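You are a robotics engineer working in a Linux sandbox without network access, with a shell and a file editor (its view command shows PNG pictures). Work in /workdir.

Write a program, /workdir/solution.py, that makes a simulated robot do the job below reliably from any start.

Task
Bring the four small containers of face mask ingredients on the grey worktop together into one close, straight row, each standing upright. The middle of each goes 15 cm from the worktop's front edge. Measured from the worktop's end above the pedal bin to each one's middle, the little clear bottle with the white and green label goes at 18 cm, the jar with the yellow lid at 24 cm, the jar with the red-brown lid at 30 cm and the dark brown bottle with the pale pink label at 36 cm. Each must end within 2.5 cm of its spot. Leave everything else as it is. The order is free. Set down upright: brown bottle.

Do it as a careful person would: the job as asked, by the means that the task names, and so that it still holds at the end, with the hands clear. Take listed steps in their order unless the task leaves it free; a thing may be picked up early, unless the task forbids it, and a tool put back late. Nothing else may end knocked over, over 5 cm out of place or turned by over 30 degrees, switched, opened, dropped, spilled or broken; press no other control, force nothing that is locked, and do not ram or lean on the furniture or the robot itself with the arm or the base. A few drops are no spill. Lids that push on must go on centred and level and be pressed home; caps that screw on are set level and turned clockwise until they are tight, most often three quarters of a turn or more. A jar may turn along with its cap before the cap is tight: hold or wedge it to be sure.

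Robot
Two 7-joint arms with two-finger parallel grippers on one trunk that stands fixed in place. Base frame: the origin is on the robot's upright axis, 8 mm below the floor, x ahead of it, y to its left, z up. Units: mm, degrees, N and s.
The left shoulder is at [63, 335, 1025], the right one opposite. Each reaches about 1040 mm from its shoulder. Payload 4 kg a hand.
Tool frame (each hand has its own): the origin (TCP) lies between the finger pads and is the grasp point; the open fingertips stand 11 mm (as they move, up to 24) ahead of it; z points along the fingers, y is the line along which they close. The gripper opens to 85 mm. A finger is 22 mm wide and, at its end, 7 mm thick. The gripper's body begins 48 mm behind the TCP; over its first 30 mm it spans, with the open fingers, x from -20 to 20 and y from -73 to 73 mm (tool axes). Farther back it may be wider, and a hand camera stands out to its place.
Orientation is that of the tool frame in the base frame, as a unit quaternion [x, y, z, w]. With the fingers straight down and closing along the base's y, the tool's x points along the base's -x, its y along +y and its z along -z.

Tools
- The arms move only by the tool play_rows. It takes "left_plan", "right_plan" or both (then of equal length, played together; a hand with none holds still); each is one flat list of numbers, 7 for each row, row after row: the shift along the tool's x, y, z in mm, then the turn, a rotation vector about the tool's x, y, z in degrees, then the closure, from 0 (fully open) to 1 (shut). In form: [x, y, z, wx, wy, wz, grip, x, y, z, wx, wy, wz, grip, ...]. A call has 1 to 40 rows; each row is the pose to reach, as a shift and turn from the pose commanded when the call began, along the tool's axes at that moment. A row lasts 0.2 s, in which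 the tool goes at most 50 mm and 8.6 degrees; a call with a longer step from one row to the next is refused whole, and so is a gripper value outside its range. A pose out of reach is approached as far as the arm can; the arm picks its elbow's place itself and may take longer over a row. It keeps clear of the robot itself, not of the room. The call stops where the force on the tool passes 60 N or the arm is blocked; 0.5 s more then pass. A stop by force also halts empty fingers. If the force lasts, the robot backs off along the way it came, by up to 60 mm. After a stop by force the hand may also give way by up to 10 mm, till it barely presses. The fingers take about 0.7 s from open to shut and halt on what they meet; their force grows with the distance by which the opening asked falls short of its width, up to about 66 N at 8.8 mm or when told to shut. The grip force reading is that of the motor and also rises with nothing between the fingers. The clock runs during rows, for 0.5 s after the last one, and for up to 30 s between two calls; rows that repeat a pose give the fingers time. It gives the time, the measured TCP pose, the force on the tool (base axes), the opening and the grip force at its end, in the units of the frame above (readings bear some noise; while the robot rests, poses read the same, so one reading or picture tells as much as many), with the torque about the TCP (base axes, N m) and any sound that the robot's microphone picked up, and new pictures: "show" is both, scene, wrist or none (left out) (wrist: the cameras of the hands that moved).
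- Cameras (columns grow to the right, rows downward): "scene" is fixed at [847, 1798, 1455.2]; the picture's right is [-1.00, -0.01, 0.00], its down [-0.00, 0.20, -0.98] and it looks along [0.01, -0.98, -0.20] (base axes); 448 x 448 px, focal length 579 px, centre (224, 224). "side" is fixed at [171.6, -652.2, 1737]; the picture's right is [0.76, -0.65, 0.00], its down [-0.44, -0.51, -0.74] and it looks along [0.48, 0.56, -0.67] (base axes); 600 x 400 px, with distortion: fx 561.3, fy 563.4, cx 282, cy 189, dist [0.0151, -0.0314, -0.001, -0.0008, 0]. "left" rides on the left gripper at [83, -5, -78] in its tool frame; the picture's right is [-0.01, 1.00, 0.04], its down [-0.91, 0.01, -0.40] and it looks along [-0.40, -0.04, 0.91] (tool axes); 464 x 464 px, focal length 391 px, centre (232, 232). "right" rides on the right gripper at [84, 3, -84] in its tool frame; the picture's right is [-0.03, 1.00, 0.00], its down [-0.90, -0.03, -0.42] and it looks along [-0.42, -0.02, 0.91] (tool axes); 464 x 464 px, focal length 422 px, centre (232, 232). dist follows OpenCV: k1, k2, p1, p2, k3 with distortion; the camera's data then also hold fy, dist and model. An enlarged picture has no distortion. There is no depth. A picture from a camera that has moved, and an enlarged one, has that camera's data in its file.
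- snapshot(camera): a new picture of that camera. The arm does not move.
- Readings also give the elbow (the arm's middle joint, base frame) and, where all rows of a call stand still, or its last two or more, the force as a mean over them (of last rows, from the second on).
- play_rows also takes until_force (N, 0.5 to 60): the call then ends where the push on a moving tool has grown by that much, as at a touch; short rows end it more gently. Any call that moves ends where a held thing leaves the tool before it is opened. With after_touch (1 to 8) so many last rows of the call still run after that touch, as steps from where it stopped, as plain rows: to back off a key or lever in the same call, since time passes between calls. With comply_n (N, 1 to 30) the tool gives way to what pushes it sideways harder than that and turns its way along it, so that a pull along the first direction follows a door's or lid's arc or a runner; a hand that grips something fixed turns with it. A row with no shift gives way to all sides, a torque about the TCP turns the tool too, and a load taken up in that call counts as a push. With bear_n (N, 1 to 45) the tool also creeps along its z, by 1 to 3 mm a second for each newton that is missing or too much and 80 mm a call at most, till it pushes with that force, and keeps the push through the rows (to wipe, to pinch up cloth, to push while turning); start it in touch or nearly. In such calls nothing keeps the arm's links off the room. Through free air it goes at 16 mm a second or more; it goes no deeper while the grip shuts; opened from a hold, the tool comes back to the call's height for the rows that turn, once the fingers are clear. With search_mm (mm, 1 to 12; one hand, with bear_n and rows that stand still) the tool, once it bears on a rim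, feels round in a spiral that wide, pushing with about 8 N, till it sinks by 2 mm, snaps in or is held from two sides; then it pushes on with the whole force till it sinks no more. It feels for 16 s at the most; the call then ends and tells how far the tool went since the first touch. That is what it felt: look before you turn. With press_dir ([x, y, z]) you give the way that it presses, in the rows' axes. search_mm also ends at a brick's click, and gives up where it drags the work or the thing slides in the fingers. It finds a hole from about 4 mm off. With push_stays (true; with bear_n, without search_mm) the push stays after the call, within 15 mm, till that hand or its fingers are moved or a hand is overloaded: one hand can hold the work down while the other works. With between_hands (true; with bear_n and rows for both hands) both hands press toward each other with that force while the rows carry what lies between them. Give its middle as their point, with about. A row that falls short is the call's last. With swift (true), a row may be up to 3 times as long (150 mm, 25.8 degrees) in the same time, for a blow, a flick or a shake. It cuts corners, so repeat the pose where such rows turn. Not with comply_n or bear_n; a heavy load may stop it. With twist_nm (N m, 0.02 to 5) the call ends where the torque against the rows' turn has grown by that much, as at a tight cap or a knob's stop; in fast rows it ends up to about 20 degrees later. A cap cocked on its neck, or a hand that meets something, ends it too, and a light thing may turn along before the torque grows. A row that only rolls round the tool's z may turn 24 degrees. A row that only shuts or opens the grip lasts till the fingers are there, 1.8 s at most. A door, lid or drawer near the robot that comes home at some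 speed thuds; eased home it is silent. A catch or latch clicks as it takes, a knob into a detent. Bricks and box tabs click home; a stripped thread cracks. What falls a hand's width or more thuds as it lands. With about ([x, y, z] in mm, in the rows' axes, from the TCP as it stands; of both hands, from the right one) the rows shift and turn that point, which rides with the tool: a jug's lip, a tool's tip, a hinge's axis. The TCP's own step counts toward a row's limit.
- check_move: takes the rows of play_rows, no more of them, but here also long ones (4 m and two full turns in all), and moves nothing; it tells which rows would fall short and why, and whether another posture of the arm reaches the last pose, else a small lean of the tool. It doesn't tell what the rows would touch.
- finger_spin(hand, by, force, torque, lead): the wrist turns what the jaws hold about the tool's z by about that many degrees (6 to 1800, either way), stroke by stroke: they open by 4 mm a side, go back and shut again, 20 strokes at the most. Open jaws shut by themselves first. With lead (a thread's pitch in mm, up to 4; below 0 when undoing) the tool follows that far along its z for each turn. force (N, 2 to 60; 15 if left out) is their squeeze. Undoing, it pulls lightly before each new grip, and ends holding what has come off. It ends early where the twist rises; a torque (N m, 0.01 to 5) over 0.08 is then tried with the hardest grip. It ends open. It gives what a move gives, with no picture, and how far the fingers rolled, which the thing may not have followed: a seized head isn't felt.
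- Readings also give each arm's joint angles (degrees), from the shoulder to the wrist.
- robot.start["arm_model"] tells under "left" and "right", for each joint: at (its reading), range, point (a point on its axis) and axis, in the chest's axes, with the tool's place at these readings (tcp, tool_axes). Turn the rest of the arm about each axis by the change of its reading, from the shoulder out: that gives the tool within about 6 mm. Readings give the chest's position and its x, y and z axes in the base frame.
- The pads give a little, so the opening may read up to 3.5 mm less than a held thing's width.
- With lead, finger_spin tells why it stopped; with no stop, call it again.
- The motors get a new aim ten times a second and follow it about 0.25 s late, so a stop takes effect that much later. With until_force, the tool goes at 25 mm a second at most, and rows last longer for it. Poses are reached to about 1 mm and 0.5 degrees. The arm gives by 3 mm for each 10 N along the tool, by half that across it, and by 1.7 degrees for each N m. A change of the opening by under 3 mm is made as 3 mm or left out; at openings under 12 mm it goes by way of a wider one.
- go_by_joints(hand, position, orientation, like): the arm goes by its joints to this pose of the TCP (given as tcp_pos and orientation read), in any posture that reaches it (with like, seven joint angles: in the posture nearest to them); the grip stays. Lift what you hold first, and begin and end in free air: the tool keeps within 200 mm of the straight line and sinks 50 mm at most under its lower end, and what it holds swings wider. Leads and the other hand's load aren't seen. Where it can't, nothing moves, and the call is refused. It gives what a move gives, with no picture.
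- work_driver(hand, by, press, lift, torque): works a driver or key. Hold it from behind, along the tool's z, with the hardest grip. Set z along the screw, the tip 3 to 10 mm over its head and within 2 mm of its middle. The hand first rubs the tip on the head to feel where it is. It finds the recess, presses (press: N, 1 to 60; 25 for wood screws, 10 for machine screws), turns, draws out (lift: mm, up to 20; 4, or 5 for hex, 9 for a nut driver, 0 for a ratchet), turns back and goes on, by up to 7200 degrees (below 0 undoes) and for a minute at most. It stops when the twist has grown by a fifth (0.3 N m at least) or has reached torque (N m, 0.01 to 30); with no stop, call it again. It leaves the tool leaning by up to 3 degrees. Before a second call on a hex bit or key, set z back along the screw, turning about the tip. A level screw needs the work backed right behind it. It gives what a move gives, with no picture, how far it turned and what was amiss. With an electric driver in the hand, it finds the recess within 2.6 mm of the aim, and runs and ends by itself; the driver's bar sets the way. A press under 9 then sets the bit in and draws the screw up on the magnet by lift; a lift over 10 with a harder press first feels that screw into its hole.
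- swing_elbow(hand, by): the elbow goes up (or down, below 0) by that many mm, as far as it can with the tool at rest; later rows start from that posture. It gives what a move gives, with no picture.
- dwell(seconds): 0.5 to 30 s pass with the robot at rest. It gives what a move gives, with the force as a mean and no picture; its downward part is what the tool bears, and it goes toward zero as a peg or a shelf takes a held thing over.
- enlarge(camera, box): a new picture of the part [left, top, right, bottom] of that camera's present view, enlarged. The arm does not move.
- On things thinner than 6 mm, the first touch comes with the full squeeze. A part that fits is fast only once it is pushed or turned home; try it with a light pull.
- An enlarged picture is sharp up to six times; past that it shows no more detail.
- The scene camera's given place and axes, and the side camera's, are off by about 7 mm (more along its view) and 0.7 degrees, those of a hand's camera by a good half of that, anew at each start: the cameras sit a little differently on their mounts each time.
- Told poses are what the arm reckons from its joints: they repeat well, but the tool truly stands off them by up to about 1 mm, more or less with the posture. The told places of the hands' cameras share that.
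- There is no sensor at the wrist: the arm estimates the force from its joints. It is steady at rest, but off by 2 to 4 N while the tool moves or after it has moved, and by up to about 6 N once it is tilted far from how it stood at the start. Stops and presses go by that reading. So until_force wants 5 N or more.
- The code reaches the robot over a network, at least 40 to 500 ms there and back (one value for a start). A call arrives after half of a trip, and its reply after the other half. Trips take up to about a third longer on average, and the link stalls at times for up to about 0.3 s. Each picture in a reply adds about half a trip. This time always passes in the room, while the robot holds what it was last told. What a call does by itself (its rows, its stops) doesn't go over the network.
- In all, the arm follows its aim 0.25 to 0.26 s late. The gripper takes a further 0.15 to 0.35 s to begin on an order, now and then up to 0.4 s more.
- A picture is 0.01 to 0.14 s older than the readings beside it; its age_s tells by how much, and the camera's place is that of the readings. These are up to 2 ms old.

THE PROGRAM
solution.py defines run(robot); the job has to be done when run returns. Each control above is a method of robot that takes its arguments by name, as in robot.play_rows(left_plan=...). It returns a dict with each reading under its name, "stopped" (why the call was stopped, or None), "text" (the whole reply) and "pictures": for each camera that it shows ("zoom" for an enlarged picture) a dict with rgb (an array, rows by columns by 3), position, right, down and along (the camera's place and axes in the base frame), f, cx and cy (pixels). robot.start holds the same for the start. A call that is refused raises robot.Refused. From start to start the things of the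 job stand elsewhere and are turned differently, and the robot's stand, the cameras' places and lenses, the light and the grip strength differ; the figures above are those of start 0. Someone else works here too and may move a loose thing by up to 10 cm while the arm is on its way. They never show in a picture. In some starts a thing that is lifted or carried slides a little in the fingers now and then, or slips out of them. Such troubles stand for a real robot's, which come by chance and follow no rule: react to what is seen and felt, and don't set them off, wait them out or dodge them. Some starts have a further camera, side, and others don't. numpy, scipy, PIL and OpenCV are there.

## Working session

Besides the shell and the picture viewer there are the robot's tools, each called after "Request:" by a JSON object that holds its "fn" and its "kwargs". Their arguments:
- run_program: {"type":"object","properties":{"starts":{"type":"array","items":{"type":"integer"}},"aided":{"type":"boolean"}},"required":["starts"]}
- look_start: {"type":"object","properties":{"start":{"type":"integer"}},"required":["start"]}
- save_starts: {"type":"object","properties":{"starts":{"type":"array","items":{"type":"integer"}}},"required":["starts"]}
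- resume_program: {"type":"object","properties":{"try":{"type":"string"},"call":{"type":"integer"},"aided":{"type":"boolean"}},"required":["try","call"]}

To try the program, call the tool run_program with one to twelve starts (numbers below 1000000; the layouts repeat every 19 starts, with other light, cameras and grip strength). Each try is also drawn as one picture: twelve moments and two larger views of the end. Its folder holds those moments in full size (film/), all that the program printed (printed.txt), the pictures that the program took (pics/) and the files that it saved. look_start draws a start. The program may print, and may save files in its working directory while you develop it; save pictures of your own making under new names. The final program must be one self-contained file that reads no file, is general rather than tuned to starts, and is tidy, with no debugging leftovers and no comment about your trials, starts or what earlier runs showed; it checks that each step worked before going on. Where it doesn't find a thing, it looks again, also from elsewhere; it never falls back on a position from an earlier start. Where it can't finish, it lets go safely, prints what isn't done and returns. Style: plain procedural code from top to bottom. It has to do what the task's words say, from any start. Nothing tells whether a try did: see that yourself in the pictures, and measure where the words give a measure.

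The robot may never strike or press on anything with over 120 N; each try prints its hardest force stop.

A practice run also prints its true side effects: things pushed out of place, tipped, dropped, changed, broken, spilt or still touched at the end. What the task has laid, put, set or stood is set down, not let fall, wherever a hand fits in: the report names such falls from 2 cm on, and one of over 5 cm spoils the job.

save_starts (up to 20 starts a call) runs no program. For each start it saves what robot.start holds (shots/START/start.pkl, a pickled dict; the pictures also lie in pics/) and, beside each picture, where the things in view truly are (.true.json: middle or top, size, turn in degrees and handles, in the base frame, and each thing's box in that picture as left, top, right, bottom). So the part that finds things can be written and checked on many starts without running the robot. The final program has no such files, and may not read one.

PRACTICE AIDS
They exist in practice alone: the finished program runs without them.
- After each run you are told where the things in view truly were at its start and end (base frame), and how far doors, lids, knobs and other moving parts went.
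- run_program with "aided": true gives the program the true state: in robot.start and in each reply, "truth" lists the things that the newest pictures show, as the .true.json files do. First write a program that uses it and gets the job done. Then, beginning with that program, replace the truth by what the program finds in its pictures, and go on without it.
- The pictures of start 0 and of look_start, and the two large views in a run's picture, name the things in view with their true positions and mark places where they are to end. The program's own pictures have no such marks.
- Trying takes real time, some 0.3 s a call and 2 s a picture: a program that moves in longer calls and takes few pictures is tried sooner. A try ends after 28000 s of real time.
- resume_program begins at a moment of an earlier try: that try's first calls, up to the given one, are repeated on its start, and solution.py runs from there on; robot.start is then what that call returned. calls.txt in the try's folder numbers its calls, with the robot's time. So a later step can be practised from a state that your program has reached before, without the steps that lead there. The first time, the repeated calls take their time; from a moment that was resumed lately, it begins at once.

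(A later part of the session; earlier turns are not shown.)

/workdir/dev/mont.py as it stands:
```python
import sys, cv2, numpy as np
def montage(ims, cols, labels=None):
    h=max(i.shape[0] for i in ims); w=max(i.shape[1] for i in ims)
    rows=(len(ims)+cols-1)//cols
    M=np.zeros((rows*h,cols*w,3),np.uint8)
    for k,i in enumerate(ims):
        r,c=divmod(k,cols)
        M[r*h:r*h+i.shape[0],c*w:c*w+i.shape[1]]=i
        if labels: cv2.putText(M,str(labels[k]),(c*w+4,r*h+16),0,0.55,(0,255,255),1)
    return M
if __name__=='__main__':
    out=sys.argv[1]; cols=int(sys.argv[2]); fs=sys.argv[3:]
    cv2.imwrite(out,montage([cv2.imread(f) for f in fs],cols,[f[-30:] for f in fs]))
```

```bash
cd /workdir; cat shots/1/pics/000_right.true.json; echo; cat > dev/truths.py <<'E'
import json,glob,pickle,numpy as np,sys
def truth(s):
    T={}
    for f in glob.glob(f'/workdir/shots/{s}/pics/*.true.json'):
        for t in json.load(open(f))['things']:
            n=t['name']
            if 'size' not in t:
                T.setdefault(n,t); continue
            if n=='lid': n='lid%d'%t['size'][0]
            T[n]=t
    return T
def frame(w):
    a=np.radians(w['yaw']); u=-np.array([np.cos(a),np.sin(a)]); v=np.array([u[1],-u[0]])
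    c=np.array(w['top'][:2])-u*w['size'][0]/2-v*w['size'][1]/2
    return c,u,v
if __name__=='__main__':
  for s in sys.argv[1:]:
    T=truth(s); d=pickle.load(open(f'shots/{s}/start.pkl','rb'))
    w=T['right sink unit worktop']
    c,u,v=frame(w)
    print(s,len(d['pictures']),'corner',c.round(),'z',w['top'][2],'yaw',w['yaw'],'R',d['right_tcp_pos'],'L',d['left_tcp_pos'],'scene',d['pictures']['scene']['position'])
    print('   ',' | '.join('%s (%d,%d) %s'%(n[:6],(np.array(t['centre'][:2])-c)@u,(np.array(t['centre'][:2])-c)@v,t.get('size',[0,0,0])[1:]) for n,t in sorted(T.items()) if 'centre' in t and not n.startswith('lid')))
E
python3 dev/truths.py $(seq 0 19)
```

```text
{"time_s": 0.0, "things": [{"name": "oil dropper bottle", "centre": [666.0, -219.0, 952.0], "size": [32.0, 32.0, 80.0], "yaw": 4.0, "tilt": 0, "foot_top_z": [912.0, 992.0], "box": [202, 366, 232, 418]}, {"name": "right sink unit worktop", "top": [835.0, 138.0, 912.0], "size": [822.0, 596.0], "yaw": -86.0}, {"name": "spice jar", "centre": [705.0, 47.0, 962.0], "size": [43.0, 43.0, 100.0], "yaw": -89.0, "tilt": 0, "foot_top_z": [912.0, 1012.0], "box": [418, 402, 461, 442]}, {"name": "turmeric jar", "centre": [629.0, 179.0, 949.0], "size": [42.0, 42.0, 73.0], "yaw": 4.0, "tilt": 0, "foot_top_z": [912.0, 985.0]}, {"name": "rose water bottle", "centre": [766.0, -162.0, 964.0], "size": [43.0, 43.0, 103.0], "yaw": -131.0, "tilt": 0, "foot_top_z": [912.0, 1015.0], "box": [242, 423, 277, 464]}, {"name": "lid", "centre": [629.0, 179.0, 981.0], "size": [40.0, 40.0, 15.0], "yaw": 4.0, "tilt": 0, "foot_top_z": [974.0, 989.0]}, {"name": "lid", "centre": [666.0, -219.0, 987.0], "size": [24.0, 24.0, 18.0], "yaw": 4.0, "tilt": 0, "foot_top_z": [978.0, 996.0], "box": [202, 413, 225, 443]}, {"name": "yellow sponge", "centre":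 [612.0, 343.0, 928.0], "corners": [[626.0, 395.0, 915.0], [569.0, 376.0, 929.0], [598.0, 291.0, 941.0], [655.0, 310.0, 915.0]], "top_z": 944.0}, {"name": "lid", "centre": [705.0, 47.0, 1007.0], "size": [39.0, 39.0, 18.0], "yaw": -89.0, "tilt": 0, "foot_top_z": [998.0, 1016.0]}, {"name": "lid", "centre": [766.0, -162.0, 1009.0], "size": [33.0, 33.0, 20.0], "yaw": -131.0, "tilt": 0, "foot_top_z": [999.0, 1019.0]}]}
0 4 corner [ 452. -165.] z 918.0 yaw -134.0 R [383.9, -252.7, 1167.1] L [349.8, 138.4, 1197.0] scene [ 847.  1798.  1455.2]
    oil dr (32,57) [32.0, 80.0] | rose w (97,151) [43.0, 103.0] | spice  (344,139) [43.0, 100.0] | turmer (432,50) [42.0, 73.0]
1 4 corner [ 566. -293.] z 912.0 yaw -86.0 R [408.2, -210.4, 1152.3] L [422.4, 181.3, 1151.6] scene [ -95.2 1054.4 1620.9]
    oil dr (66,104) [32.0, 80.0] | rose w (116,208) [43.0, 103.0] | spice  (329,161) [43.0, 100.0] | turmer (466,95) [42.0, 73.0] | yellow (631,89) [0, 0]
2 4 corner [ 394. -136.] z 902.0 yaw -135.0 R [327.3, -185.5, 1217.1] L [364.4, 93.0, 1155.2] scene [  26.   -16.  1497.4]
    oil dr (66,104) [32.0, 80.0] | rose w (42,172) [43.0, 103.0] | spice  (457,190) [43.0, 100.0] | turmer (466,95) [42.0, 73.0]
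3 4 corner [ 421. -103.] z 905.0 yaw -136.0 R [348.7, -142.4, 1196.1] L [432.1, 154.7, 1094.3] scene [  30.2   -4.8 1501.8]
    oil dr (31,57) [32.0, 80.0] | rose w (14,132) [43.0, 103.0] | spice  (432,154) [43.0, 100.0] | turmer (432,50) [42.0, 73.0]
4 4 corner [ 566. -242.] z 900.0 yaw -95.0 R [315.0, -568.1, 1131.9] L [333.0, 174.2, 1190.9] scene [  13.6  879.6 1310.9]
    oil dr (67,112) [32.0, 80.0] | rose w (107,226) [43.0, 103.0] | spice  (383,209) [43.0, 100.0] | turmer (467,105) [42.0, 73.0]
5 4 corner [ 460. -122.] z 917.0 yaw -137.0 R [337.7, -165.7, 1178.6] L [336.9, 167.8, 1193.4] scene [ 717.6 1085.4 1333.2]
    oil dr (37,60) [32.0, 80.0] | rose w (71,137) [43.0, 103.0] | spice  (510,106) [43.0, 100.0] | turmer (437,50) [42.0, 73.0]
6 4 corner [ 550. -333.] z 908.0 yaw -91.0 R [330.4, -178.9, 1211.6] L [422.8, 178.7, 1096.8] scene [  64.1 -669.8 1368.8]
    oil dr (66,17) [32.0, 80.0] | rose w (130,132) [43.0, 103.0] | spice  (524,191) [43.0, 100.0] | turmer (465,7) [42.0, 73.0] | yellow (603,90) [0, 0]
7 4 corner [ 419. -161.] z 909.0 yaw -135.0 R [403.1, -220.9, 1173.9] L [365.3, 92.4, 1177.3] scene [ 754.   996.5 1364.6]
    oil dr (68,86) [32.0, 80.0] | rose w (67,163) [43.0, 103.0] | spice  (325,145) [43.0, 100.0] | turmer (468,79) [42.0, 73.0]
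8 4 corner [ 432. -134.] z 918.0 yaw -134.0 R [409.8, -208.4, 1130.1] L [342.8, 154.7, 1199.4] scene [  27.6   -5.5 1497.8]
    oil dr (38,59) [32.0, 80.0] | rose w (53,162) [43.0, 103.0] | spice  (479,118) [43.0, 100.0] | turmer (438,50) [42.0, 73.0]
9 4 corner [ 403. -163.] z 901.0 yaw -138.0 R [409.8, -208.0, 1139.8] L [358.8, 113.2, 1182.9] scene [  30.3   -3.4 1501.8]
    oil dr (26,59) [32.0, 80.0] | rose w (74,123) [43.0, 103.0] | spice  (297,143) [43.0, 100.0] | turmer (425,50) [42.0, 73.0]
10 4 corner [ 524. -246.] z 907.0 yaw -90.0 R [308.0, -571.4, 1126.9] L [429.6, 164.2, 1136.1] scene [-205.7 1123.2 1505.9]
    oil dr (26,60) [32.0, 80.0] | rose w (98,118) [43.0, 103.0] | spice  (300,176) [43.0, 100.0] | turmer (426,50) [42.0, 73.0] | yellow (693,140) [0, 0]
11 4 corner [414. -63.] z 913.0 yaw -130.0 R [438.7, -137.4, 1138.0] L [416.7, 194.2, 1140.6] scene [ 820.8 1075.6 1427.1]
    oil dr (95,61) [32.0, 80.0] | rose w (50,152) [43.0, 103.0] | spice  (331,173) [43.0, 100.0] | turmer (495,49) [42.0, 73.0]
12 4 corner [ 468. -122.] z 904.0 yaw -132.0 R [303.1, -579.1, 1093.1] L [355.5, 123.5, 1159.0] scene [ 284.2 1002.3 1358.6]
    oil dr (64,116) [32.0, 80.0] | rose w (70,197) [43.0, 103.0] | spice  (411,185) [43.0, 100.0] | turmer (463,102) [42.0, 73.0]
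13 4 corner [ 586. -273.] z 902.0 yaw -84.0 R [316.3, -565.3, 1090.8] L [424.8, 175.6, 1147.7] scene [ 446.5 1128.6 1310.6]
    oil dr (89,60) [32.0, 80.0] | rose w (84,142) [43.0, 103.0] | spice  (457,131) [43.0, 100.0] | turmer (489,50) [42.0, 73.0] | yellow (582,118) [0, 0]
14 4 corner [ 419. -191.] z 906.0 yaw -138.0 R [412.4, -202.6, 1168.1] L [444.2, 119.0, 1129.2] scene [1001.7  947.4 1285.9]
    oil dr (66,15) [32.0, 80.0] | rose w (21,152) [43.0, 103.0] | spice  (430,119) [43.0, 100.0] | turmer (466,6) [42.0, 73.0]
15 4 corner [398. -53.] z 911.0 yaw -131.0 R [353.9, -127.9, 1189.3] L [326.8, 186.7, 1195.0] scene [  26.6    3.3 1496.3]
    oil dr (109,62) [32.0, 80.0] | rose w (77,231) [43.0, 103.0] | spice  (443,94) [43.0, 100.0] | turmer (509,49) [42.0, 73.0]
16 4 corner [ 617. -306.] z 917.0 yaw -84.0 R [310.4, -574.8, 1208.3] L [430.7, 161.5, 1106.1] scene [ 364.7 1071.4 1372. ]
    oil dr (115,61) [32.0, 80.0] | rose w (36,186) [43.0, 103.0] | spice  (502,183) [43.0, 100.0] | turmer (515,48) [42.0, 73.0] | yellow (632,168) [0, 0]
17 4 corner [429. -82.] z 916.0 yaw -135.0 R [350.5, -135.4, 1153.8] L [358.3, 115.0, 1188.8] scene [ 594.1  981.8 1511.2]
    oil dr (64,91) [32.0, 80.0] | rose w (24,166) [43.0, 103.0] | spice  (328,135) [43.0, 100.0] | turmer (465,79) [42.0, 73.0]
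18 4 corner [ 457. -114.] z 920.0 yaw -132.0 R [437.2, -142.6, 1108.6] L [349.5, 139.2, 1186.0] scene [ -39.4 1148.5 1327.7]
    oil dr (104,61) [32.0, 80.0] | rose w (54,139) [43.0, 103.0] | spice  (416,100) [43.0, 100.0] | turmer (504,50) [42.0, 73.0]
19 4 corner [ 452. -166.] z 918.0 yaw -134.0 R [414.4, -198.9, 1133.8] L [430.8, 161.1, 1107.6] scene [ 339.4  930.2 1255.3]
    oil dr (32,57) [32.0, 80.0] | rose w (98,151) [43.0, 103.0] | spice  (345,139) [43.0, 100.0] | turmer (433,50) [42.0, 73.0]
```

```bash
cd /workdir; python3 - <<'E'
import pickle,numpy as np
from scipy.spatial.transform import Rotation as Ro
np.set_printoptions(suppress=True,precision=2,linewidth=200)
for s in range(20):
    d=pickle.load(open(f'shots/{s}/start.pkl','rb'))
    o=[]
    for h in('left','right'):
        p=d['pictures'][h]; R=Ro.from_quat(d[h+'_orientation']).as_matrix()
        o.append('%s f%.0f %s %s %s %s'%(h[0],p['f'],p['rgb'].shape[:2],(R.T@(p['position']-d[h+'_tcp_pos'])).round(),(R.T@p['along']),p.get('model')))
    print(s,*o,[ (k,d['pictures'][k].get('model'),d['pictures'][k]['f']) for k in('scene',)], np.round(d['right_joint angles']))
E
cat > dev/corner_check.py <<'E'
import sys; sys.path.insert(0,'dev')
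from truths import *; from mont import montage; import cv2
ims=[]
for s in (0,2,7,14,6,1):
    T=truth(s); d=pickle.load(open(f'shots/{s}/start.pkl','rb')); w=T['right sink unit worktop']; c,u,v=frame(w)
    p=d['pictures']['right']; im=p['rgb'][...,::-1].copy()
    def pr(q):
        e=np.r_[q,w['top'][2]]-p['position']; return (int(p['cx']+p['f']*(e@p['right'])/(e@p['along'])),int(p['cy']+p['f']*(e@p['down'])/(e@p['along'])))
    cv2.line(im,pr(c),pr(c+300*u),(0,255,0),1); cv2.line(im,pr(c),pr(c+300*v),(0,0,255),1); ims.append(im)
cv2.imwrite('dev/o.png',montage(ims,3))
E
python3 dev/corner_check.py
```

```text
0 l f391 (464, 464) [ 83.  -5. -79.] [-0.41 -0.04  0.91] None r f422 (464, 464) [ 84.   3. -84.] [-0.43 -0.02  0.9 ] None [('scene', None, 578.6)] [-50.  19. -88.  80.  19.  99. 145.]
1 l f382 (464, 464) [ 77.   0. -79.] [-0.5   0.05  0.87] None r f350 (464, 464) [ 85.   2. -83.] [-0.4  -0.03  0.92] None [('scene', None, 510.0)] [-28.  16. -64.  77.  14.  95. 146.]
2 l f403 (464, 464) [ 82.   0. -82.] [-0.49 -0.06  0.87] None r f426 (464, 464) [ 78.   6. -83.] [-0.5   0.03  0.86] None [('scene', None, 182.4)] [ 29.  -0.   1.  75.   0. 105. 152.]
3 l f361 (464, 464) [ 76.  -5. -79.] [-0.47  0.02  0.88] None r f348 (464, 464) [ 83.  -1. -84.] [-0.42  0.05  0.91] None [('scene', None, 220.4)] [ 32.   5.  -1.  74.   0. 101. 147.]
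4 l f394 (464, 464) [ 86.   2. -83.] [-0.36  0.02  0.93] None r f423 (464, 464) [ 81.   6. -83.] [-0.46 -0.03  0.89] None [('scene', None, 378.6)] [ -42.    4.    1.   86.   -0.   89. -136.]
5 l f383 (464, 464) [ 80.   1. -78.] [-0.43  0.    0.9 ] None r f416 (464, 464) [ 77.   6. -79.] [-0.49  0.03  0.87] None [('scene', None, 341.8)] [ 15.   2. -16.  80.   0.  98. 149.]
6 l f441 (464, 464) [ 84.   6. -81.] [-0.47 -0.05  0.88] None r f351 (464, 464) [ 78.   2. -80.] [-0.37  0.06  0.93] None [('scene', None, 615.4)] [ 29.   1.   0.  75.   0. 104. 151.]
7 l f402 (464, 464) [ 85.   3. -83.] [-0.46 -0.06  0.89] None r f430 (464, 464) [ 83.   4. -81.] [-0.41 -0.06  0.91] None [('scene', None, 348.9)] [-27.  13. -59.  75.  11.  98. 151.]
8 l f350 (464, 464) [ 80.   3. -78.] [-0.5   0.02  0.87] None r f420 (464, 464) [ 85.   2. -84.] [-0.47  0.06  0.88] None [('scene', None, 207.7)] [-29.  16. -65.  81.  15.  92. 145.]
9 l f386 (464, 464) [ 78.   4. -79.] [-0.48  0.05  0.88] None r f378 (464, 464) [ 81.  -4. -78.] [-0.45  0.01  0.89] None [('scene', None, 222.6)] [-27.  16. -62.  80.  14.  93. 146.]
10 l f380 (464, 464) [ 83.   3. -79.] [-0.38  0.01  0.93] None r f424 (464, 464) [ 77.   0. -81.] [-0.43  0.01  0.9 ] None [('scene', None, 402.3)] [ -46.    4.   -2.   87.    0.   88. -136.]
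11 l f425 (464, 464) [ 74.  -6. -79.] [-0.44  0.03  0.9 ] None r f374 (464, 464) [ 77.  -2. -80.] [-0.35 -0.02  0.93] None [('scene', None, 358.8)] [  6.  18. -30.  71.   9.  94. 145.]
12 l f368 (464, 464) [ 80.  -4. -84.] [-0.42 -0.02  0.91] None r f424 (464, 464) [ 84.   3. -82.] [-0.38 -0.05  0.92] None [('scene', None, 406.9)] [ -46.    5.   -0.   92.    0.   82. -134.]
13 l f415 (464, 464) [ 84.  -2. -82.] [-0.44 -0.02  0.9 ] None r f409 (464, 464) [ 75.   2. -79.] [-0.35 -0.    0.94] None [('scene', None, 373.8)] [ -38.    5.    5.   93.   -0.   82. -137.]
14 l f383 (464, 464) [ 81.  -1. -79.] [-0.4  -0.03  0.91] None r f418 (464, 464) [ 77.   4. -78.] [-0.49  0.03  0.87] None [('scene', None, 348.4)] [-14.  13. -44.  74.   9.  98. 151.]
15 l f410 (464, 464) [ 79.  -2. -81.] [-0.5  -0.01  0.86] None r f369 (464, 464) [ 76.   1. -83.] [-0.4  -0.07  0.92] None [('scene', None, 226.2)] [ 32.   7.  -4.  73.   0. 100. 145.]
16 l f430 (464, 464) [ 86.  -4. -84.] [-0.36 -0.04  0.93] None r f400 (464, 464) [ 83.   7. -79.] [-0.46 -0.05  0.89] None [('scene', None, 405.0)] [ -16.    6.   34.   71.   -3.  104. -131.]
17 l f410 (464, 464) [ 77.  -4. -84.] [-0.48 -0.06  0.87] None r f430 (464, 464) [ 83.   3. -81.] [-0.5   0.04  0.87] None [('scene', None, 361.0)] [ 14.   6. -22.  81.   2.  94. 144.]
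18 l f372 (464, 464) [ 78.   6. -78.] [-0.38  0.03  0.92] None r f407 (464, 464) [ 83.  -4. -83.] [-0.49  0.06  0.87] None [('scene', None, 524.7)] [  2.  18. -35.  77.  10.  88. 144.]
19 l f402 (464, 464) [ 84.   0. -84.] [-0.42  0.03  0.91] None r f362 (464, 464) [ 82.   3. -80.] [-0.45 -0.01  0.9 ] None [('scene', None, 357.4)] [-24.  16. -60.  80.  14.  92. 145.]
```

View /workdir/dev/o.png

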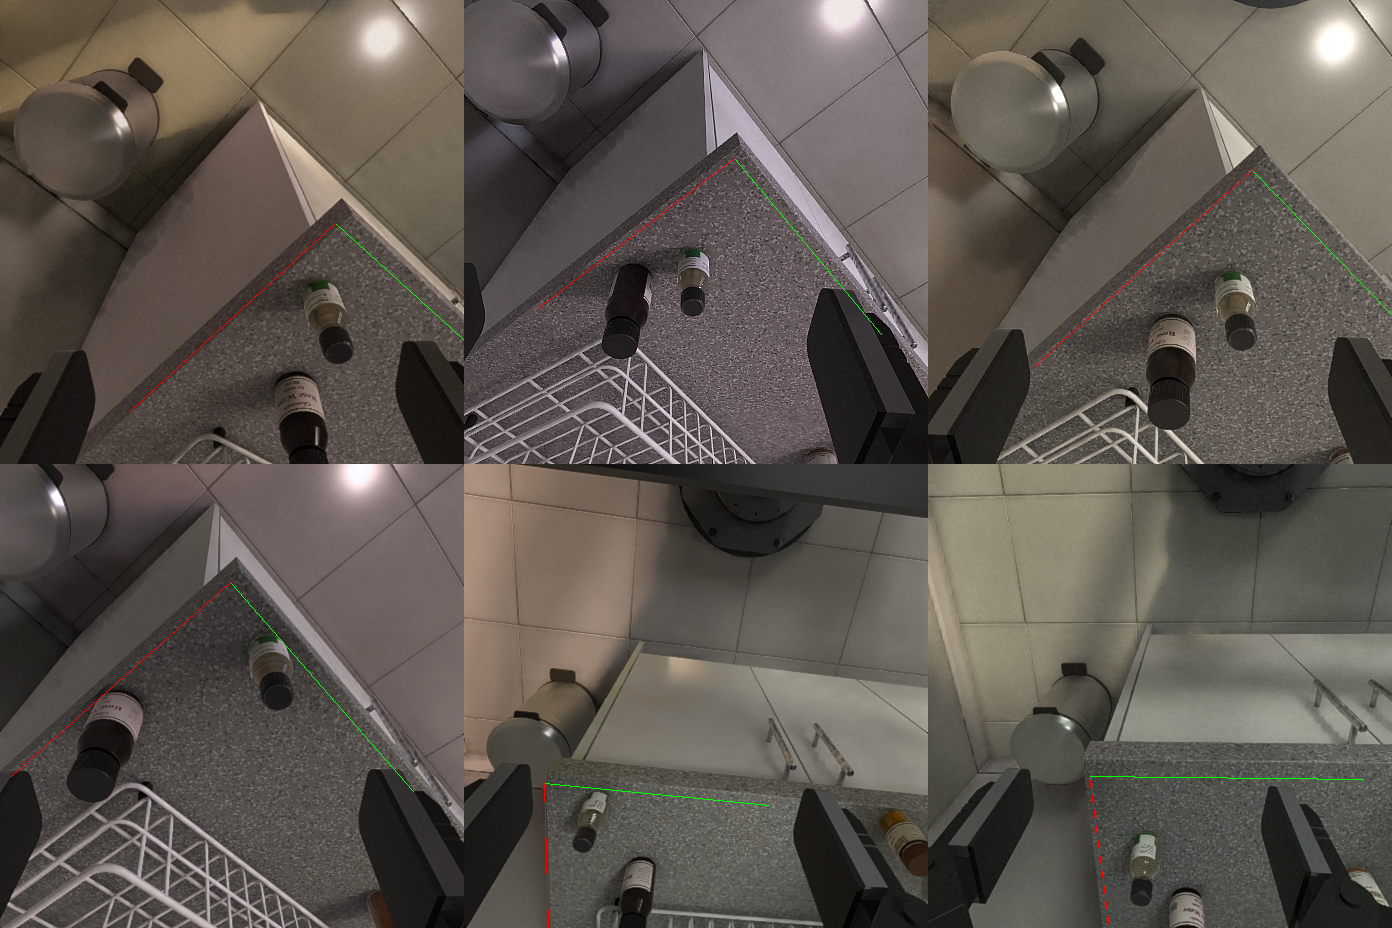

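```bash
cd /workdir; cat > dev/base.py <<'E'
import numpy as np, pickle, cv2
from scipy.spatial.transform import Rotation

def attitude(az, tilt):
    a, t = np.radians(az), np.radians(tilt)
    z = np.array([np.sin(t)*np.cos(a), np.sin(t)*np.sin(a), -np.cos(t)])
    x = np.array([np.cos(t)*np.cos(a), np.cos(t)*np.sin(a), np.sin(t)])
    return np.column_stack([x, np.cross(z, x), z])

def pose(r, h):
    return np.array(r[h+'_tcp_pos'], float), Rotation.from_quat(r[h+'_orientation']).as_matrix()

def rows_to(r, h, p, R, grip):
    p0, R0 = pose(r, h)
    d = R0.T @ (np.asarray(p, float)-p0); w = Rotation.from_matrix(R0.T@R).as_rotvec(degrees=True)
    n = int(max(1, np.ceil(np.linalg.norm(d)/40), np.ceil(np.linalg.norm(w)/8)))
    return [float(x) for k in range(1, n+1) for x in (*(d*k/n), *(w*k/n), grip)]

def move(robot, r, h, p, R, grip=0.0, **kw):
    return robot.play_rows(**{h+'_plan': rows_to(r, h, p, R, grip)}, **kw)
E
cat dev/base.py > solution.py; cat >> solution.py <<'E'

def run(robot):
    r = robot.start
    out = []
    cam = r['pictures']['scene']
    for h, s in (('right', -1), ('left', 1)):
        like = list(r[h+'_joint angles']); like[2] = 0; like[4] = 0; like[6] = 0; like[0] = 0
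        r = robot.go_by_joints(hand=h, position=[450, s*335 - (150 if s < 0 else 0), 1250], orientation=list(Rotation.from_matrix(attitude(0, 0)).as_quat()), like=like)
        print(r['text']); print(list(r))
    h = 'left'
    P = np.array([520, 335, 1200.])
    for name, x, grips in (('a', -cam['right'], (0.0,)), ('b', cam['along'], (0.0, 0.25, 0.5, 0.65, 1.0))):
        z = cam['down']; R = np.column_stack([x, np.cross(z, x), z])
        R = Rotation.from_matrix(R).as_matrix()
        for g in grips:
            print(robot.check_move(**{h+'_plan': rows_to(r, h, P, R, g)}))
            r = move(robot, r, h, P, R, g)
            r = robot.play_rows(left_plan=[0, 0, 0, 0, 0, 0, g]*3)
            print(g, r['left_opening'], r['left_tcp_pos'], r['left_joint angles'], r['time_s'])
            for c, half in ((P-z*130, 56), (P-z*40, 30)):
                e = c-cam['position']; u = cam['cx']+cam['f']*(e@cam['right'])/(e@cam['along']); v = cam['cy']+cam['f']*(e@cam['down'])/(e@cam['along'])
                if half == 56 and g > 0: continue
                hh = half*1.3
                q = robot.enlarge(camera='scene', box=[int(u-hh), int(v-hh), int(u+hh), int(v+hh)])
                out.append((name, g, pose(r, h), q['pictures']['zoom']))
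    print(q['text'], list(q))
    q = robot.enlarge(camera='left', box=[0, 0, 464, 464]); print({k: (v.shape if k == 'rgb' else v) for k, v in q['pictures']['zoom'].items()})
    q = robot.snapshot(camera='left'); print(list(q), q['text'])
    print(robot.check_move(left_plan=rows_to(r, h, [1000, 300, 1100], attitude(0, 0), 0)))
    pickle.dump(out, open('grip.pkl', 'wb'))
E
```

```text
(no output)
```

Request:
{"fn": "run_program", "kwargs": {"starts": [0], "aided": true}}

```text
start 0: the program ran to its end; ended at 47 s after 31 calls; force stops 0; side effects: none; picture: runs/002_start0/film.png
truly, at the start (base frame, mm): oil dropper bottle middle [516.0, -181.0, 958.0], turned -44.0 degrees; right sink unit worktop top [952.0, -76.0, 918.0], turned -134.0 degrees; spice jar middle [792.0, -14.0, 968.0], turned 17.0 degrees; turmeric jar middle [789.0, 111.0, 955.0], turned -44.0 degrees; rose water bottle middle [629.0, -200.0, 970.0], turned -75.0 degrees; lid middle [516.0, -181.0, 993.0], turned -44.0 degrees; lid middle [629.0, -200.0, 1015.0], turned -75.0 degrees
truly, at the end (base frame, mm): oil dropper bottle middle [516.0, -181.0, 958.0], turned -44.0 degrees; right sink unit worktop top [952.0, -76.0, 918.0], turned -134.0 degrees; spice jar middle [792.0, -14.0, 968.0], turned 17.0 degrees; turmeric jar middle [789.0, 111.0, 955.0], turned -44.0 degrees; rose water bottle middle [629.0, -200.0, 970.0], turned -75.0 degrees; lid middle [516.0, -181.0, 993.0], turned -44.0 degrees; lid middle [789.0, 111.0, 987.0], turned -44.0 degrees; lid middle [629.0, -200.0, 1015.0], turned -75.0 degrees
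: 'lid', 'centre': [516.0, -181.0, 993.0], 'size': [24.0, 24.0, 18.0], 'yaw': -44.0, 'tilt': 0, 'foot_top_z': [984.0, 1002.0]}, {'name': 'lid', 'centre': [789.0, 111.0, 987.0], 'size': [40.0, 40.0, 15.0], 'yaw': -44.0, 'tilt': 0, 'foot_top_z': [980.0, 995.0]}, {'name': 'lid', 'centre': [629.0, -200.0, 1015.0], 'size': [33.0, 33.0, 20.0], 'yaw': -75.0, 'tilt': 0, 'foot_top_z': [1005.0, 1025.0]}], 'pictures': {}}
1.0 0.0 [520.2, 335.3, 1200.0] [3.7, 23.1, -6.5, 50.2, 15.0, 108.3, 84.3] 44.4
5.74 times; it has an f, cx and cy of its own ['stopped', 'text', '5.74 times; it has an f, cx and cy of its own', 'truth', 'pictures']
{'position': array([ 526. ,  238.5, 1260.1]), 'right': array([-0.9992,  0.0052, -0.0396]), 'down': array([-0.0188,  0.812 ,  0.5833]), 'along': array([ 0.0352,  0.5836, -0.8113]), 'f': 391.4, 'cx': 232.0, 'cy': 232.0, 'age_s': 0.02, 'rgb': (464, 464, 3)}
['stopped', 'text', 'taken', 'truth', 'pictures'] taken
{'stopped': None, 'text': 'left hand would fall short: row 3, 4, 5, 6, 7, 8, 9, 10, 11, 12, 13 (row 3: joint 6 at its end (1 is at the shoulder); short by 29.0 mm and 5.0 degrees; no clear posture reaches the last pose from here)', 'left hand would fall short': 'row 3, 4, 5, 6, 7, 8, 9, 10, 11, 12, 13 (row 3: joint 6 at its end (1 is at the shoulder); short by 29.0 mm and 5.0 degrees; no clear posture reaches the last pose from here)', 'truth': [{'name': 'oil dropper bottle', 'centre': [516.0, -181.0, 958.0], 'size': [32.0, 32.0, 80.0], 'yaw': -44.0, 'tilt': 0, 'foot_top_z': [918.0, 998.0]}, {'name': 'right sink unit worktop', 'top': [952.0, -76.0, 918.0], 'size': [822.0, 596.0], 'yaw': -134.0}, {'name': 'spice jar', 'centre': [792.0, -14.0, 968.0], 'size': [43.0, 43.0, 100.0], 'yaw': 17.0, 'tilt': 0, 'foot_top_z': [918.0, 1018.0]}, {'name': 'turmeric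 jar', 'centre': [789.0, 111.0, 955.0], 'size': [42.0, 42.0, 73.0], 'yaw': -44.0, 'tilt': 0, 'foot_top_z': [918.0, 991.0]}, {'name': 'rose water bottle', 'centre': [629.0, -200.0, 970.0], 'size': [43.0, 43.0, 103.0], 'yaw': -75.0, 'tilt': 0, 'foot_top_z': [918.0, 1021.0]}, {'name': 'lid', 'centre': [516.0, -181.0, 993.0], 'size': [24.0, 24.0, 18.0], 'yaw': -44.0, 'tilt': 0, 'foot_top_z': [984.0, 1002.0]}, {'name': 'lid', 'centre': [789.0, 111.0, 987.0], 'size': [40.0, 40.0, 15.0], 'yaw': -44.0, 'tilt': 0, 'foot_top_z': [980.0, 995.0]}, {'name': 'lid', 'centre': [629.0, -200.0, 1015.0], 'size': [33.0, 33.0, 20.0], 'yaw': -75.0, 'tilt': 0, 'foot_top_z': [1005.0, 1025.0]}], 'pictures': {}}
```

```bash
cd /workdir; ls runs/002_start0 runs/002_start0/*/ | head -50; cut -c1-330 runs/002_start0/printed.txt | head -64; cat > dev/gripview.py <<'E'
import sys; sys.path.insert(0,'dev')
import pickle,cv2,numpy as np,glob
from mont import montage
out=pickle.load(open(glob.glob('runs/002_start0/**/grip.pkl',recursive=True)[0],'rb'))
ims=[]
for k,(name,g,(p,R),c) in enumerate(out):
    big=k in(0,2)
    sc=1.5 if big else 3
    W,H=(500,560)
    a=(np.arange(W)-W/2)/sc; b=(np.arange(H)-H)/sc+35
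    A,B=np.meshgrid(a,b)
    ax=R[:,0] if name=='a' else R[:,1]
    P=p+A[...,None]*ax+B[...,None]*R[:,2]-c['position']
    z=P@c['along']; im=cv2.remap(c['rgb'][...,::-1],(c['cx']+c['f']*(P@c['right'])/z).astype('f'),(c['cy']+c['f']*(P@c['down'])/z).astype('f'),cv2.INTER_CUBIC)
    im=(255*(im/255)**0.6).astype('u1'); o=im.copy()
    st=20 if big else 10
    for t in range(-340,200,st):
        x=int(t*sc+W/2); y=int((t-35)*sc+H); col=(0,0,255) if t%(5*st)==0 else (0,255,0)
        cv2.line(o,(x,0),(x,H),col,1); cv2.line(o,(0,y),(W,y),col,1)
    ims.append(cv2.addWeighted(im,.75,o,.25,0))
cv2.imwrite('dev/o.png',montage(ims,4,[(o[0],o[1]) for o in out]))
E
python3 dev/gripview.py
```

```text
runs/002_start0:
calls.txt
film
film.png
grip.pkl
pics
printed.txt
solution.py

runs/002_start0/film/:
00_0s.png
01_7s.png
02_7s.png
03_15s.png
04_21s.png
05_26s.png
06_26s.png
07_32s.png
08_37s.png
09_43s.png
10_43s.png
11_47s.png

runs/002_start0/pics/:
000_left.json
000_left.png
000_right.json
000_right.png
000_scene.json
000_scene.png
000_side.json
000_side.png
008_zoom.json
008_zoom.png
009_zoom.json
009_zoom.png
014_zoom.json
014_zoom.png
016_zoom.json
016_zoom.png
020_zoom.json
020_zoom.png
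025_zoom.json
025_zoom.png
030_zoom.json
030_zoom.png
035_zoom.json
035_zoom.png
036_zoom.json
036_zoom.png
time_s: 7.0
left_tcp_pos: [349.8, 138.4, 1196.9]
left_orientation: [0.0, 1.0, 0.001, -0.001]
left_ft_force: [-0.5, 0.1, -0.6]
left_moment: [-0.04, 0.13, -0.01]
left_opening: 85.2
left_grasp_force: 0.1
left_joint angles: [32.1, 5.5, -1.3, 73.0, 0.2, 101.6, 146.6]
left_elbow: [96.9, 313.1, 1443.9]
right_tcp_pos: [450.4, -484.9, 1249.9]
right_orientation: [1.0, 0.003, 0.002, -0.001]
right_ft_force: [-2.0, 2.4, 1.4]
right_moment: [-0.33, -0.24, -0.06]
right_opening: 85.2
right_grasp_force: 0.2
right_joint angles: [-17.9, 18.7, 7.5, 45.7, -2.8, 115.6, 24.0]
right_elbow: [186.9, -377.2, 1423.0]
chest position: [-0.0, -0.1, 1024.8]
chest axes: [[1.0, 0.0, 0.0], [0.0, 1.0, 0.0], [0.0, 0.0, 1.0]]
['stopped', 'text', 'time_s', 'left_tcp_pos', 'left_orientation', 'left_ft_force', 'left_moment', 'left_opening', 'left_grasp_force', 'left_joint angles', 'left_elbow', 'right_tcp_pos', 'right_orientation', 'right_ft_force', 'right_moment', 'right_opening', 'right_grasp_force', 'right_joint angles', 'right_elbow', 'chest positio
time_s: 15.4
left_tcp_pos: [450.5, 335.7, 1250.3]
left_orientation: [1.0, 0.0, 0.001, 0.001]
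left_ft_force: [-0.6, -1.5, 0.7]
left_moment: [0.1, -0.15, -0.09]
left_opening: 85.2
left_grasp_force: 0.0
left_joint angles: [7.7, 13.9, 13.7, 52.5, -3.7, 113.8, 4.2]
left_elbow: [163.0, 322.0, 1432.9]
right_tcp_pos: [450.4, -484.9, 1249.8]
right_orientation: [1.0, 0.003, 0.002, -0.001]
right_ft_force: [-0.7, 0.9, 0.6]
right_moment: [-0.15, -0.04, 0.0]
right_opening: 85.2
right_grasp_force: 0.0
right_joint angles: [-17.9, 18.7, 7.5, 45.7, -2.8, 115.6, 24.1]
right_elbow: [186.9, -377.2, 1423.0]
chest position: [-0.0, -0.1, 1024.8]
chest axes: [[1.0, 0.0, 0.0], [0.0, 1.0, 0.0], [0.0, 0.0, 1.0]]
['stopped', 'text', 'time_s', 'left_tcp_pos', 'left_orientation', 'left_ft_force', 'left_moment', 'left_opening', 'left_grasp_force', 'left_joint angles', 'left_elbow', 'right_tcp_pos', 'right_orientation', 'right_ft_force', 'right_moment', 'right_opening', 'right_grasp_force', 'right_joint angles', 'right_elbow', 'chest positio
{'stopped': None, 'text': 'every row is in reach', 'every row is in reach': '', 'truth': [{'name': 'oil dropper bottle', 'centre': [516.0, -181.0, 958.0], 'size': [32.0, 32.0, 80.0], 'yaw': -44.0, 'tilt': 0, 'foot_top_z': [918.0, 998.0]}, {'name': 'right sink unit worktop', 'top': [952.0, -76.0, 918.0], 'size': [822.0, 596.0], '
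0.0 85.2 [518.9, 334.1, 1199.4] [12.4, 22.8, 10.5, 50.7, 7.7, 107.6, -1.0] 19.0
{'stopped': None, 'text': 'every row is in reach', 'every row is in reach': '', 'truth': [{'name': 'oil dropper bottle', 'centre': [516.0, -181.0, 958.0], 'size': [32.0, 32.0, 80.0], 'yaw': -44.0, 'tilt': 0, 'foot_top_z': [918.0, 998.0]}, {'name': 'right sink unit worktop', 'top': [952.0, -76.0, 918.0], 'size': [822.0, 596.0], '
0.0 85.2 [520.7, 335.6, 1200.4] [3.7, 23.3, -6.4, 49.9, 15.0, 108.6, 83.9] 25.9
{'stopped': None, 'text': 'every row is in reach', 'every row is in reach': '', 'truth': [{'name': 'oil dropper bottle', 'centre': [516.0, -181.0, 958.0], 'size': [32.0, 32.0, 80.0], 'yaw': -44.0, 'tilt': 0, 'foot_top_z': [918.0, 998.0]}, {'name': 'right sink unit worktop', 'top': [952.0, -76.0, 918.0], 'size': [822.0, 596.0], '
0.25 64.4 [519.6, 334.7, 1199.7] [3.4, 23.0, -6.6, 50.4, 14.5, 108.2, 84.3] 31.1
{'stopped': None, 'text': 'every row is in reach', 'every row is in reach': '', 'truth': [{'name': 'oil dropper bottle', 'centre': [516.0, -181.0, 958.0], 'size': [32.0, 32.0, 80.0], 'yaw': -44.0, 'tilt': 0, 'foot_top_z': [918.0, 998.0]}, {'name': 'right sink unit worktop', 'top': [952.0, -76.0, 918.0], 'size': [822.0, 596.0], '
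0.5 42.4 [519.6, 334.7, 1199.6] [3.4, 23.0, -6.6, 50.4, 14.5, 108.2, 84.3] 35.5
{'stopped': None, 'text': 'every row is in reach', 'every row is in reach': '', 'truth': [{'name': 'oil dropper bottle', 'centre': [516.0, -181.0, 958.0], 'size': [32.0, 32.0, 80.0], 'yaw': -44.0, 'tilt': 0, 'foot_top_z': [918.0, 998.0]}, {'name': 'right sink unit worktop', 'top': [952.0, -76.0, 918.0], 'size': [822.0, 596.0], '
0.65 29.2 [520.7, 334.9, 1200.3] [3.4, 23.3, -6.5, 49.8, 14.5, 108.6, 84.0] 39.9
{'stopped': None, 'text': 'every row is in reach', 'every row is in reach': '', 'truth': [{'name': 'oil dropper bottle', 'centre': [516.0, -181.0, 958.0], 'size': [32.0, 32.0, 80.0], 'yaw': -44.0, 'tilt': 0, 'foot_top_z': [918.0, 998.0]}, {'name': 'right sink unit worktop', 'top': [952.0, -76.0, 918.0], 'size': [822.0, 596.0], '
1.0 0.0 [520.2, 335.3, 1200.0] [3.7, 23.1, -6.5, 50.2, 15.0, 108.3, 84.3] 44.4
5.74 times; it has an f, cx and cy of its own ['stopped', 'text', '5.74 times; it has an f, cx and cy of its own', 'truth', 'pictures']
{'position': array([ 526. ,  238.5, 1260.1]), 'right': array([-0.9992,  0.0052, -0.0396]), 'down': array([-0.0188,  0.812 ,  0.5833]), 'along': array([ 0.0352,  0.5836, -0.8113]), 'f': 391.4, 'cx': 232.0, 'cy': 232.0, 'age_s': 0.02, 'rgb': (464, 464, 3)}
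['stopped', 'text', 'taken', 'truth', 'pictures'] taken
{'stopped': None, 'text': 'left hand would fall short: row 3, 4, 5, 6, 7, 8, 9, 10, 11, 12, 13 (row 3: joint 6 at its end (1 is at the shoulder); short by 29.0 mm and 5.0 degrees; no clear posture reaches the last pose from here)', 'left hand would fall short': 'row 3, 4, 5, 6, 7, 8, 9, 10, 11, 12, 13 (row 3: joint 6 at its end 
```

View /workdir/dev/o.png

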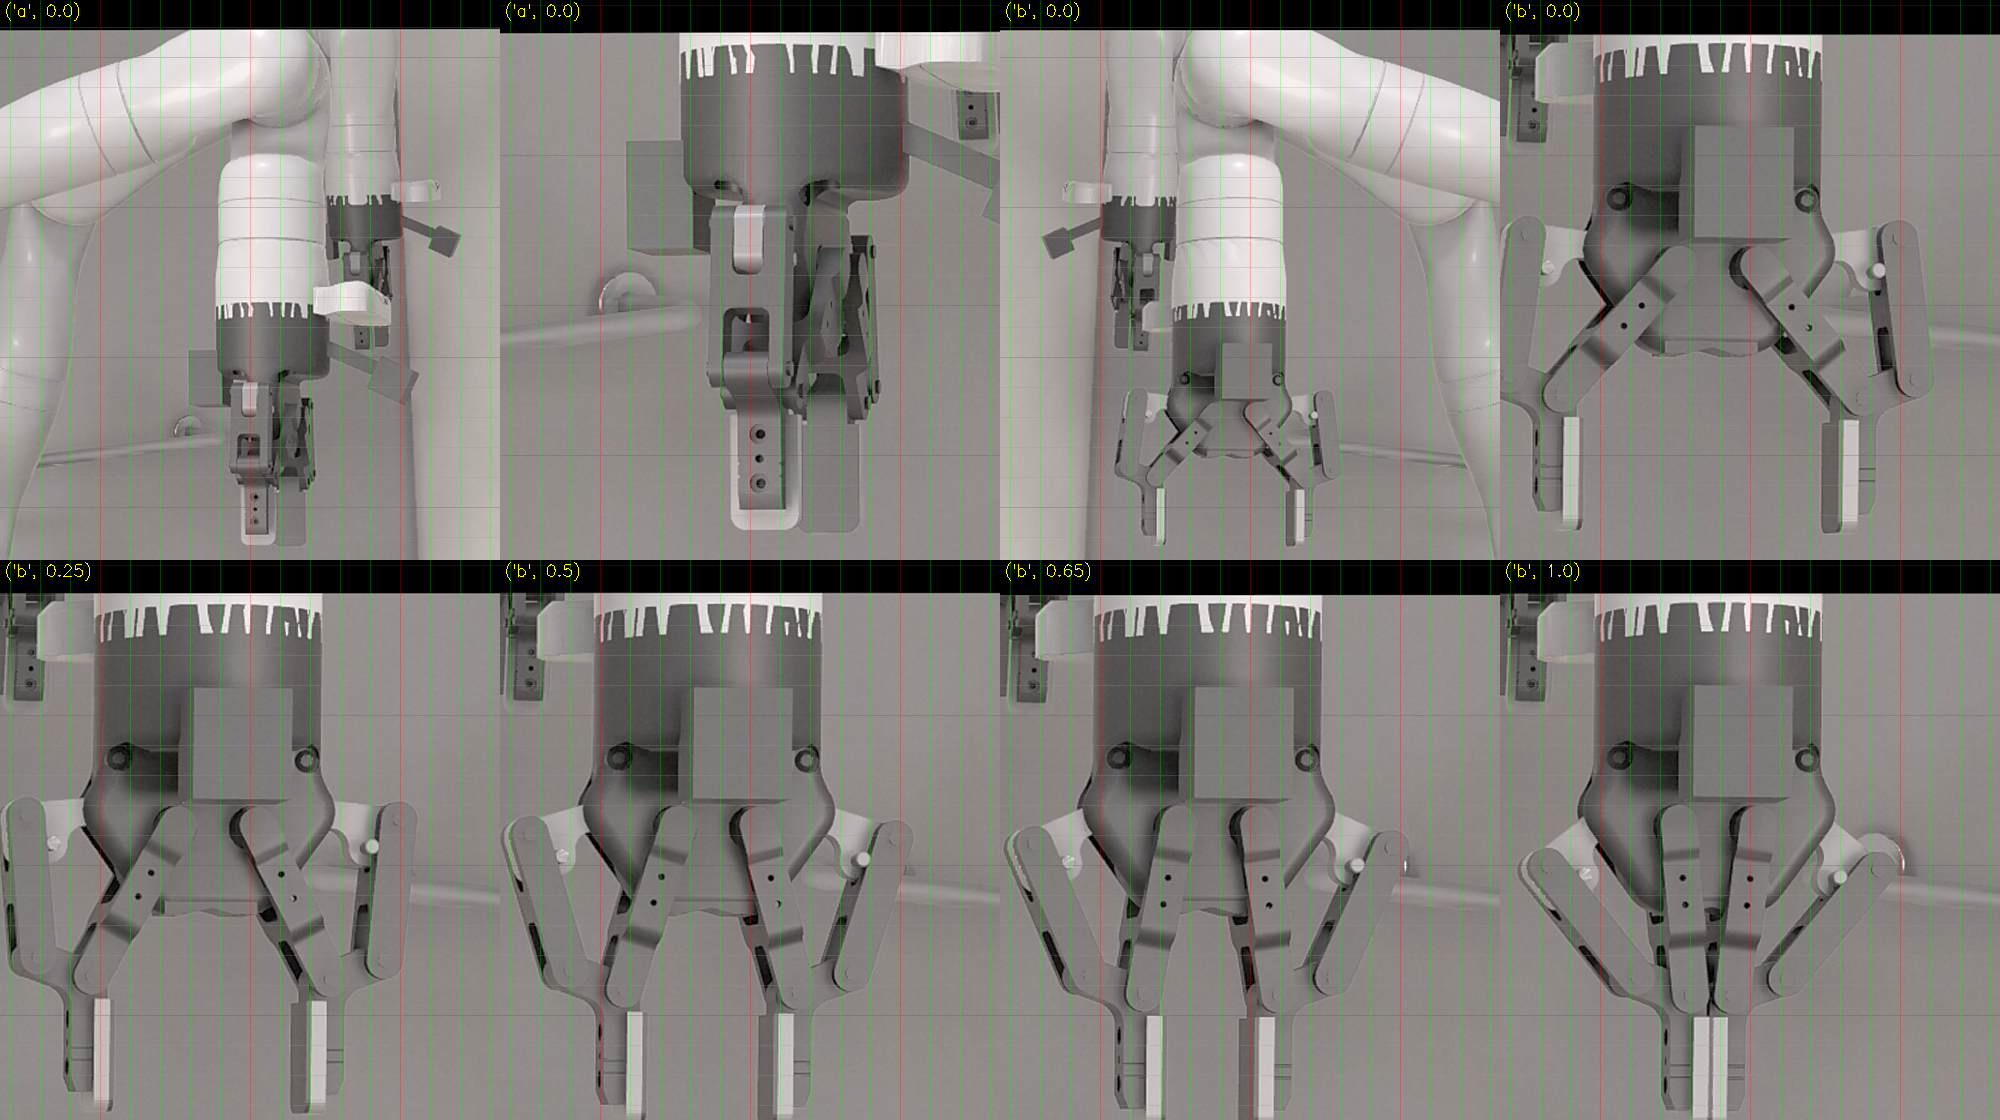

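```bash
cd /workdir; cat dev/base.py > solution.py; cat >> solution.py <<'E'

SH = {'left': np.array([63, 335, 1025.]), 'right': np.array([63, -335, 1025.])}
def reach(h, p, R):
    w = p - 309.5*R[:, 2] - SH[h]; d = np.linalg.norm(w)
    if d > 715 or d < 300: return False
    n = w/d; up = np.array([0, 0, 1.]) - n[2]*n; up /= np.linalg.norm(up)
    a = (420.8**2 - 314.4**2 + d*d)/(2*d); e = a*n + np.sqrt(420.8**2-a*a)*up
    bend = np.degrees(np.arccos((w-e)@R[:, 2]/314.4))
    return 15 < bend < 110

def run(robot):
    r = robot.start
    T = {t['name']: t for t in r['truth']}
    w = T['right sink unit worktop']; a = np.radians(w['yaw']); u = -np.array([np.cos(a), np.sin(a), 0]); v = np.array([u[1], -u[0], 0])
    c = np.array(w['top']) - u*411 - v*309
    out = []
    def shot(tag, h, r):
        out.append(dict(tag=tag, hand=h, pose=pose(r, h), pic=r['pictures'][h], truth=r['truth'], opening=r[h+'_opening']))
        print(tag, h, r['time_s'], r['stopped'], r[h+'_tcp_pos'], r[h+'_joint angles'], r[h+'_elbow'], r[h+'_ft_force'])
    for h in SH: shot('start', h, r)
    rest = {}
    for h, s in (('left', 1), ('right', -1)):
        p, R = pose(r, h); p[2] = max(p[2], 1170)
        r = move(robot, r, h, p, R)
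        like = [0, 10, 0, 70, 0, 70, 0]
        rest[h] = ([480, s*330, 1270], attitude(0, 35))
        r = robot.go_by_joints(hand=h, position=rest[h][0], orientation=list(Rotation.from_matrix(rest[h][1]).as_quat()), like=like)
    h = 'right'
    for p, az, t in (((500, -260, 1270), 0, 35), ((500, -130, 1270), 35, 30), ((600, -40, 1250), 15, 42)):
        r = move(robot, r, h, p, attitude(az, t), show='wrist'); shot('coarse', h, r)
    def view(h, target, daz, dist, tmin):
        az = np.degrees(np.arctan2(*(target-SH[h])[1::-1])) + daz
        for t in range(tmin, 75, 3):
            R = attitude(az, t); p = target - R@(np.array([81, 0, -81]) + dist*np.array([-0.43, 0, 0.9]))
            if reach(h, p, R): return p, R
    for h, views in (('right', (((70, 90), 35, 340, 22), ((100, 170), -25, 340, 22), ((200, 120), 0, 380, 25), ((320, 120), 35, 340, 25), ((440, 150), 10, 380, 30))),
                     ('left', (((500, 140), 0, 360, 25), ((430, 160), 40, 340, 25), ((400, 130), -35, 340, 25), ((250, 160), 0, 380, 25)))):
        for (tu, tv), daz, dist, tmin in views:
            q = view(h, c+tu*u+tv*v, daz, dist, tmin)
            if q is None: print('none', h, tu, tv); continue
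            r = move(robot, r, h, *q, show='wrist'); shot('fine', h, r)
        for n in (('oil dropper bottle', 'rose water bottle') if h == 'right' else ('spice jar', 'turmeric jar')):
            if n not in T: continue
            g = np.array(T[n]['centre']); g[2] = c[2]+150
            az = np.degrees(np.arctan2(*(g-SH[h])[1::-1]))
            for t in range(35, 75, 3):
                if reach(h, g, attitude(az, t)): break
            R = attitude(az, t)
            r = move(robot, r, h, g - 40*R[:, 2]*[1, 1, 0], R, show='wrist'); shot('hover', h, r)
        r = move(robot, r, h, *rest[h])
    pickle.dump(out, open('views.pkl', 'wb'))
E
```

```text
(no output)
```

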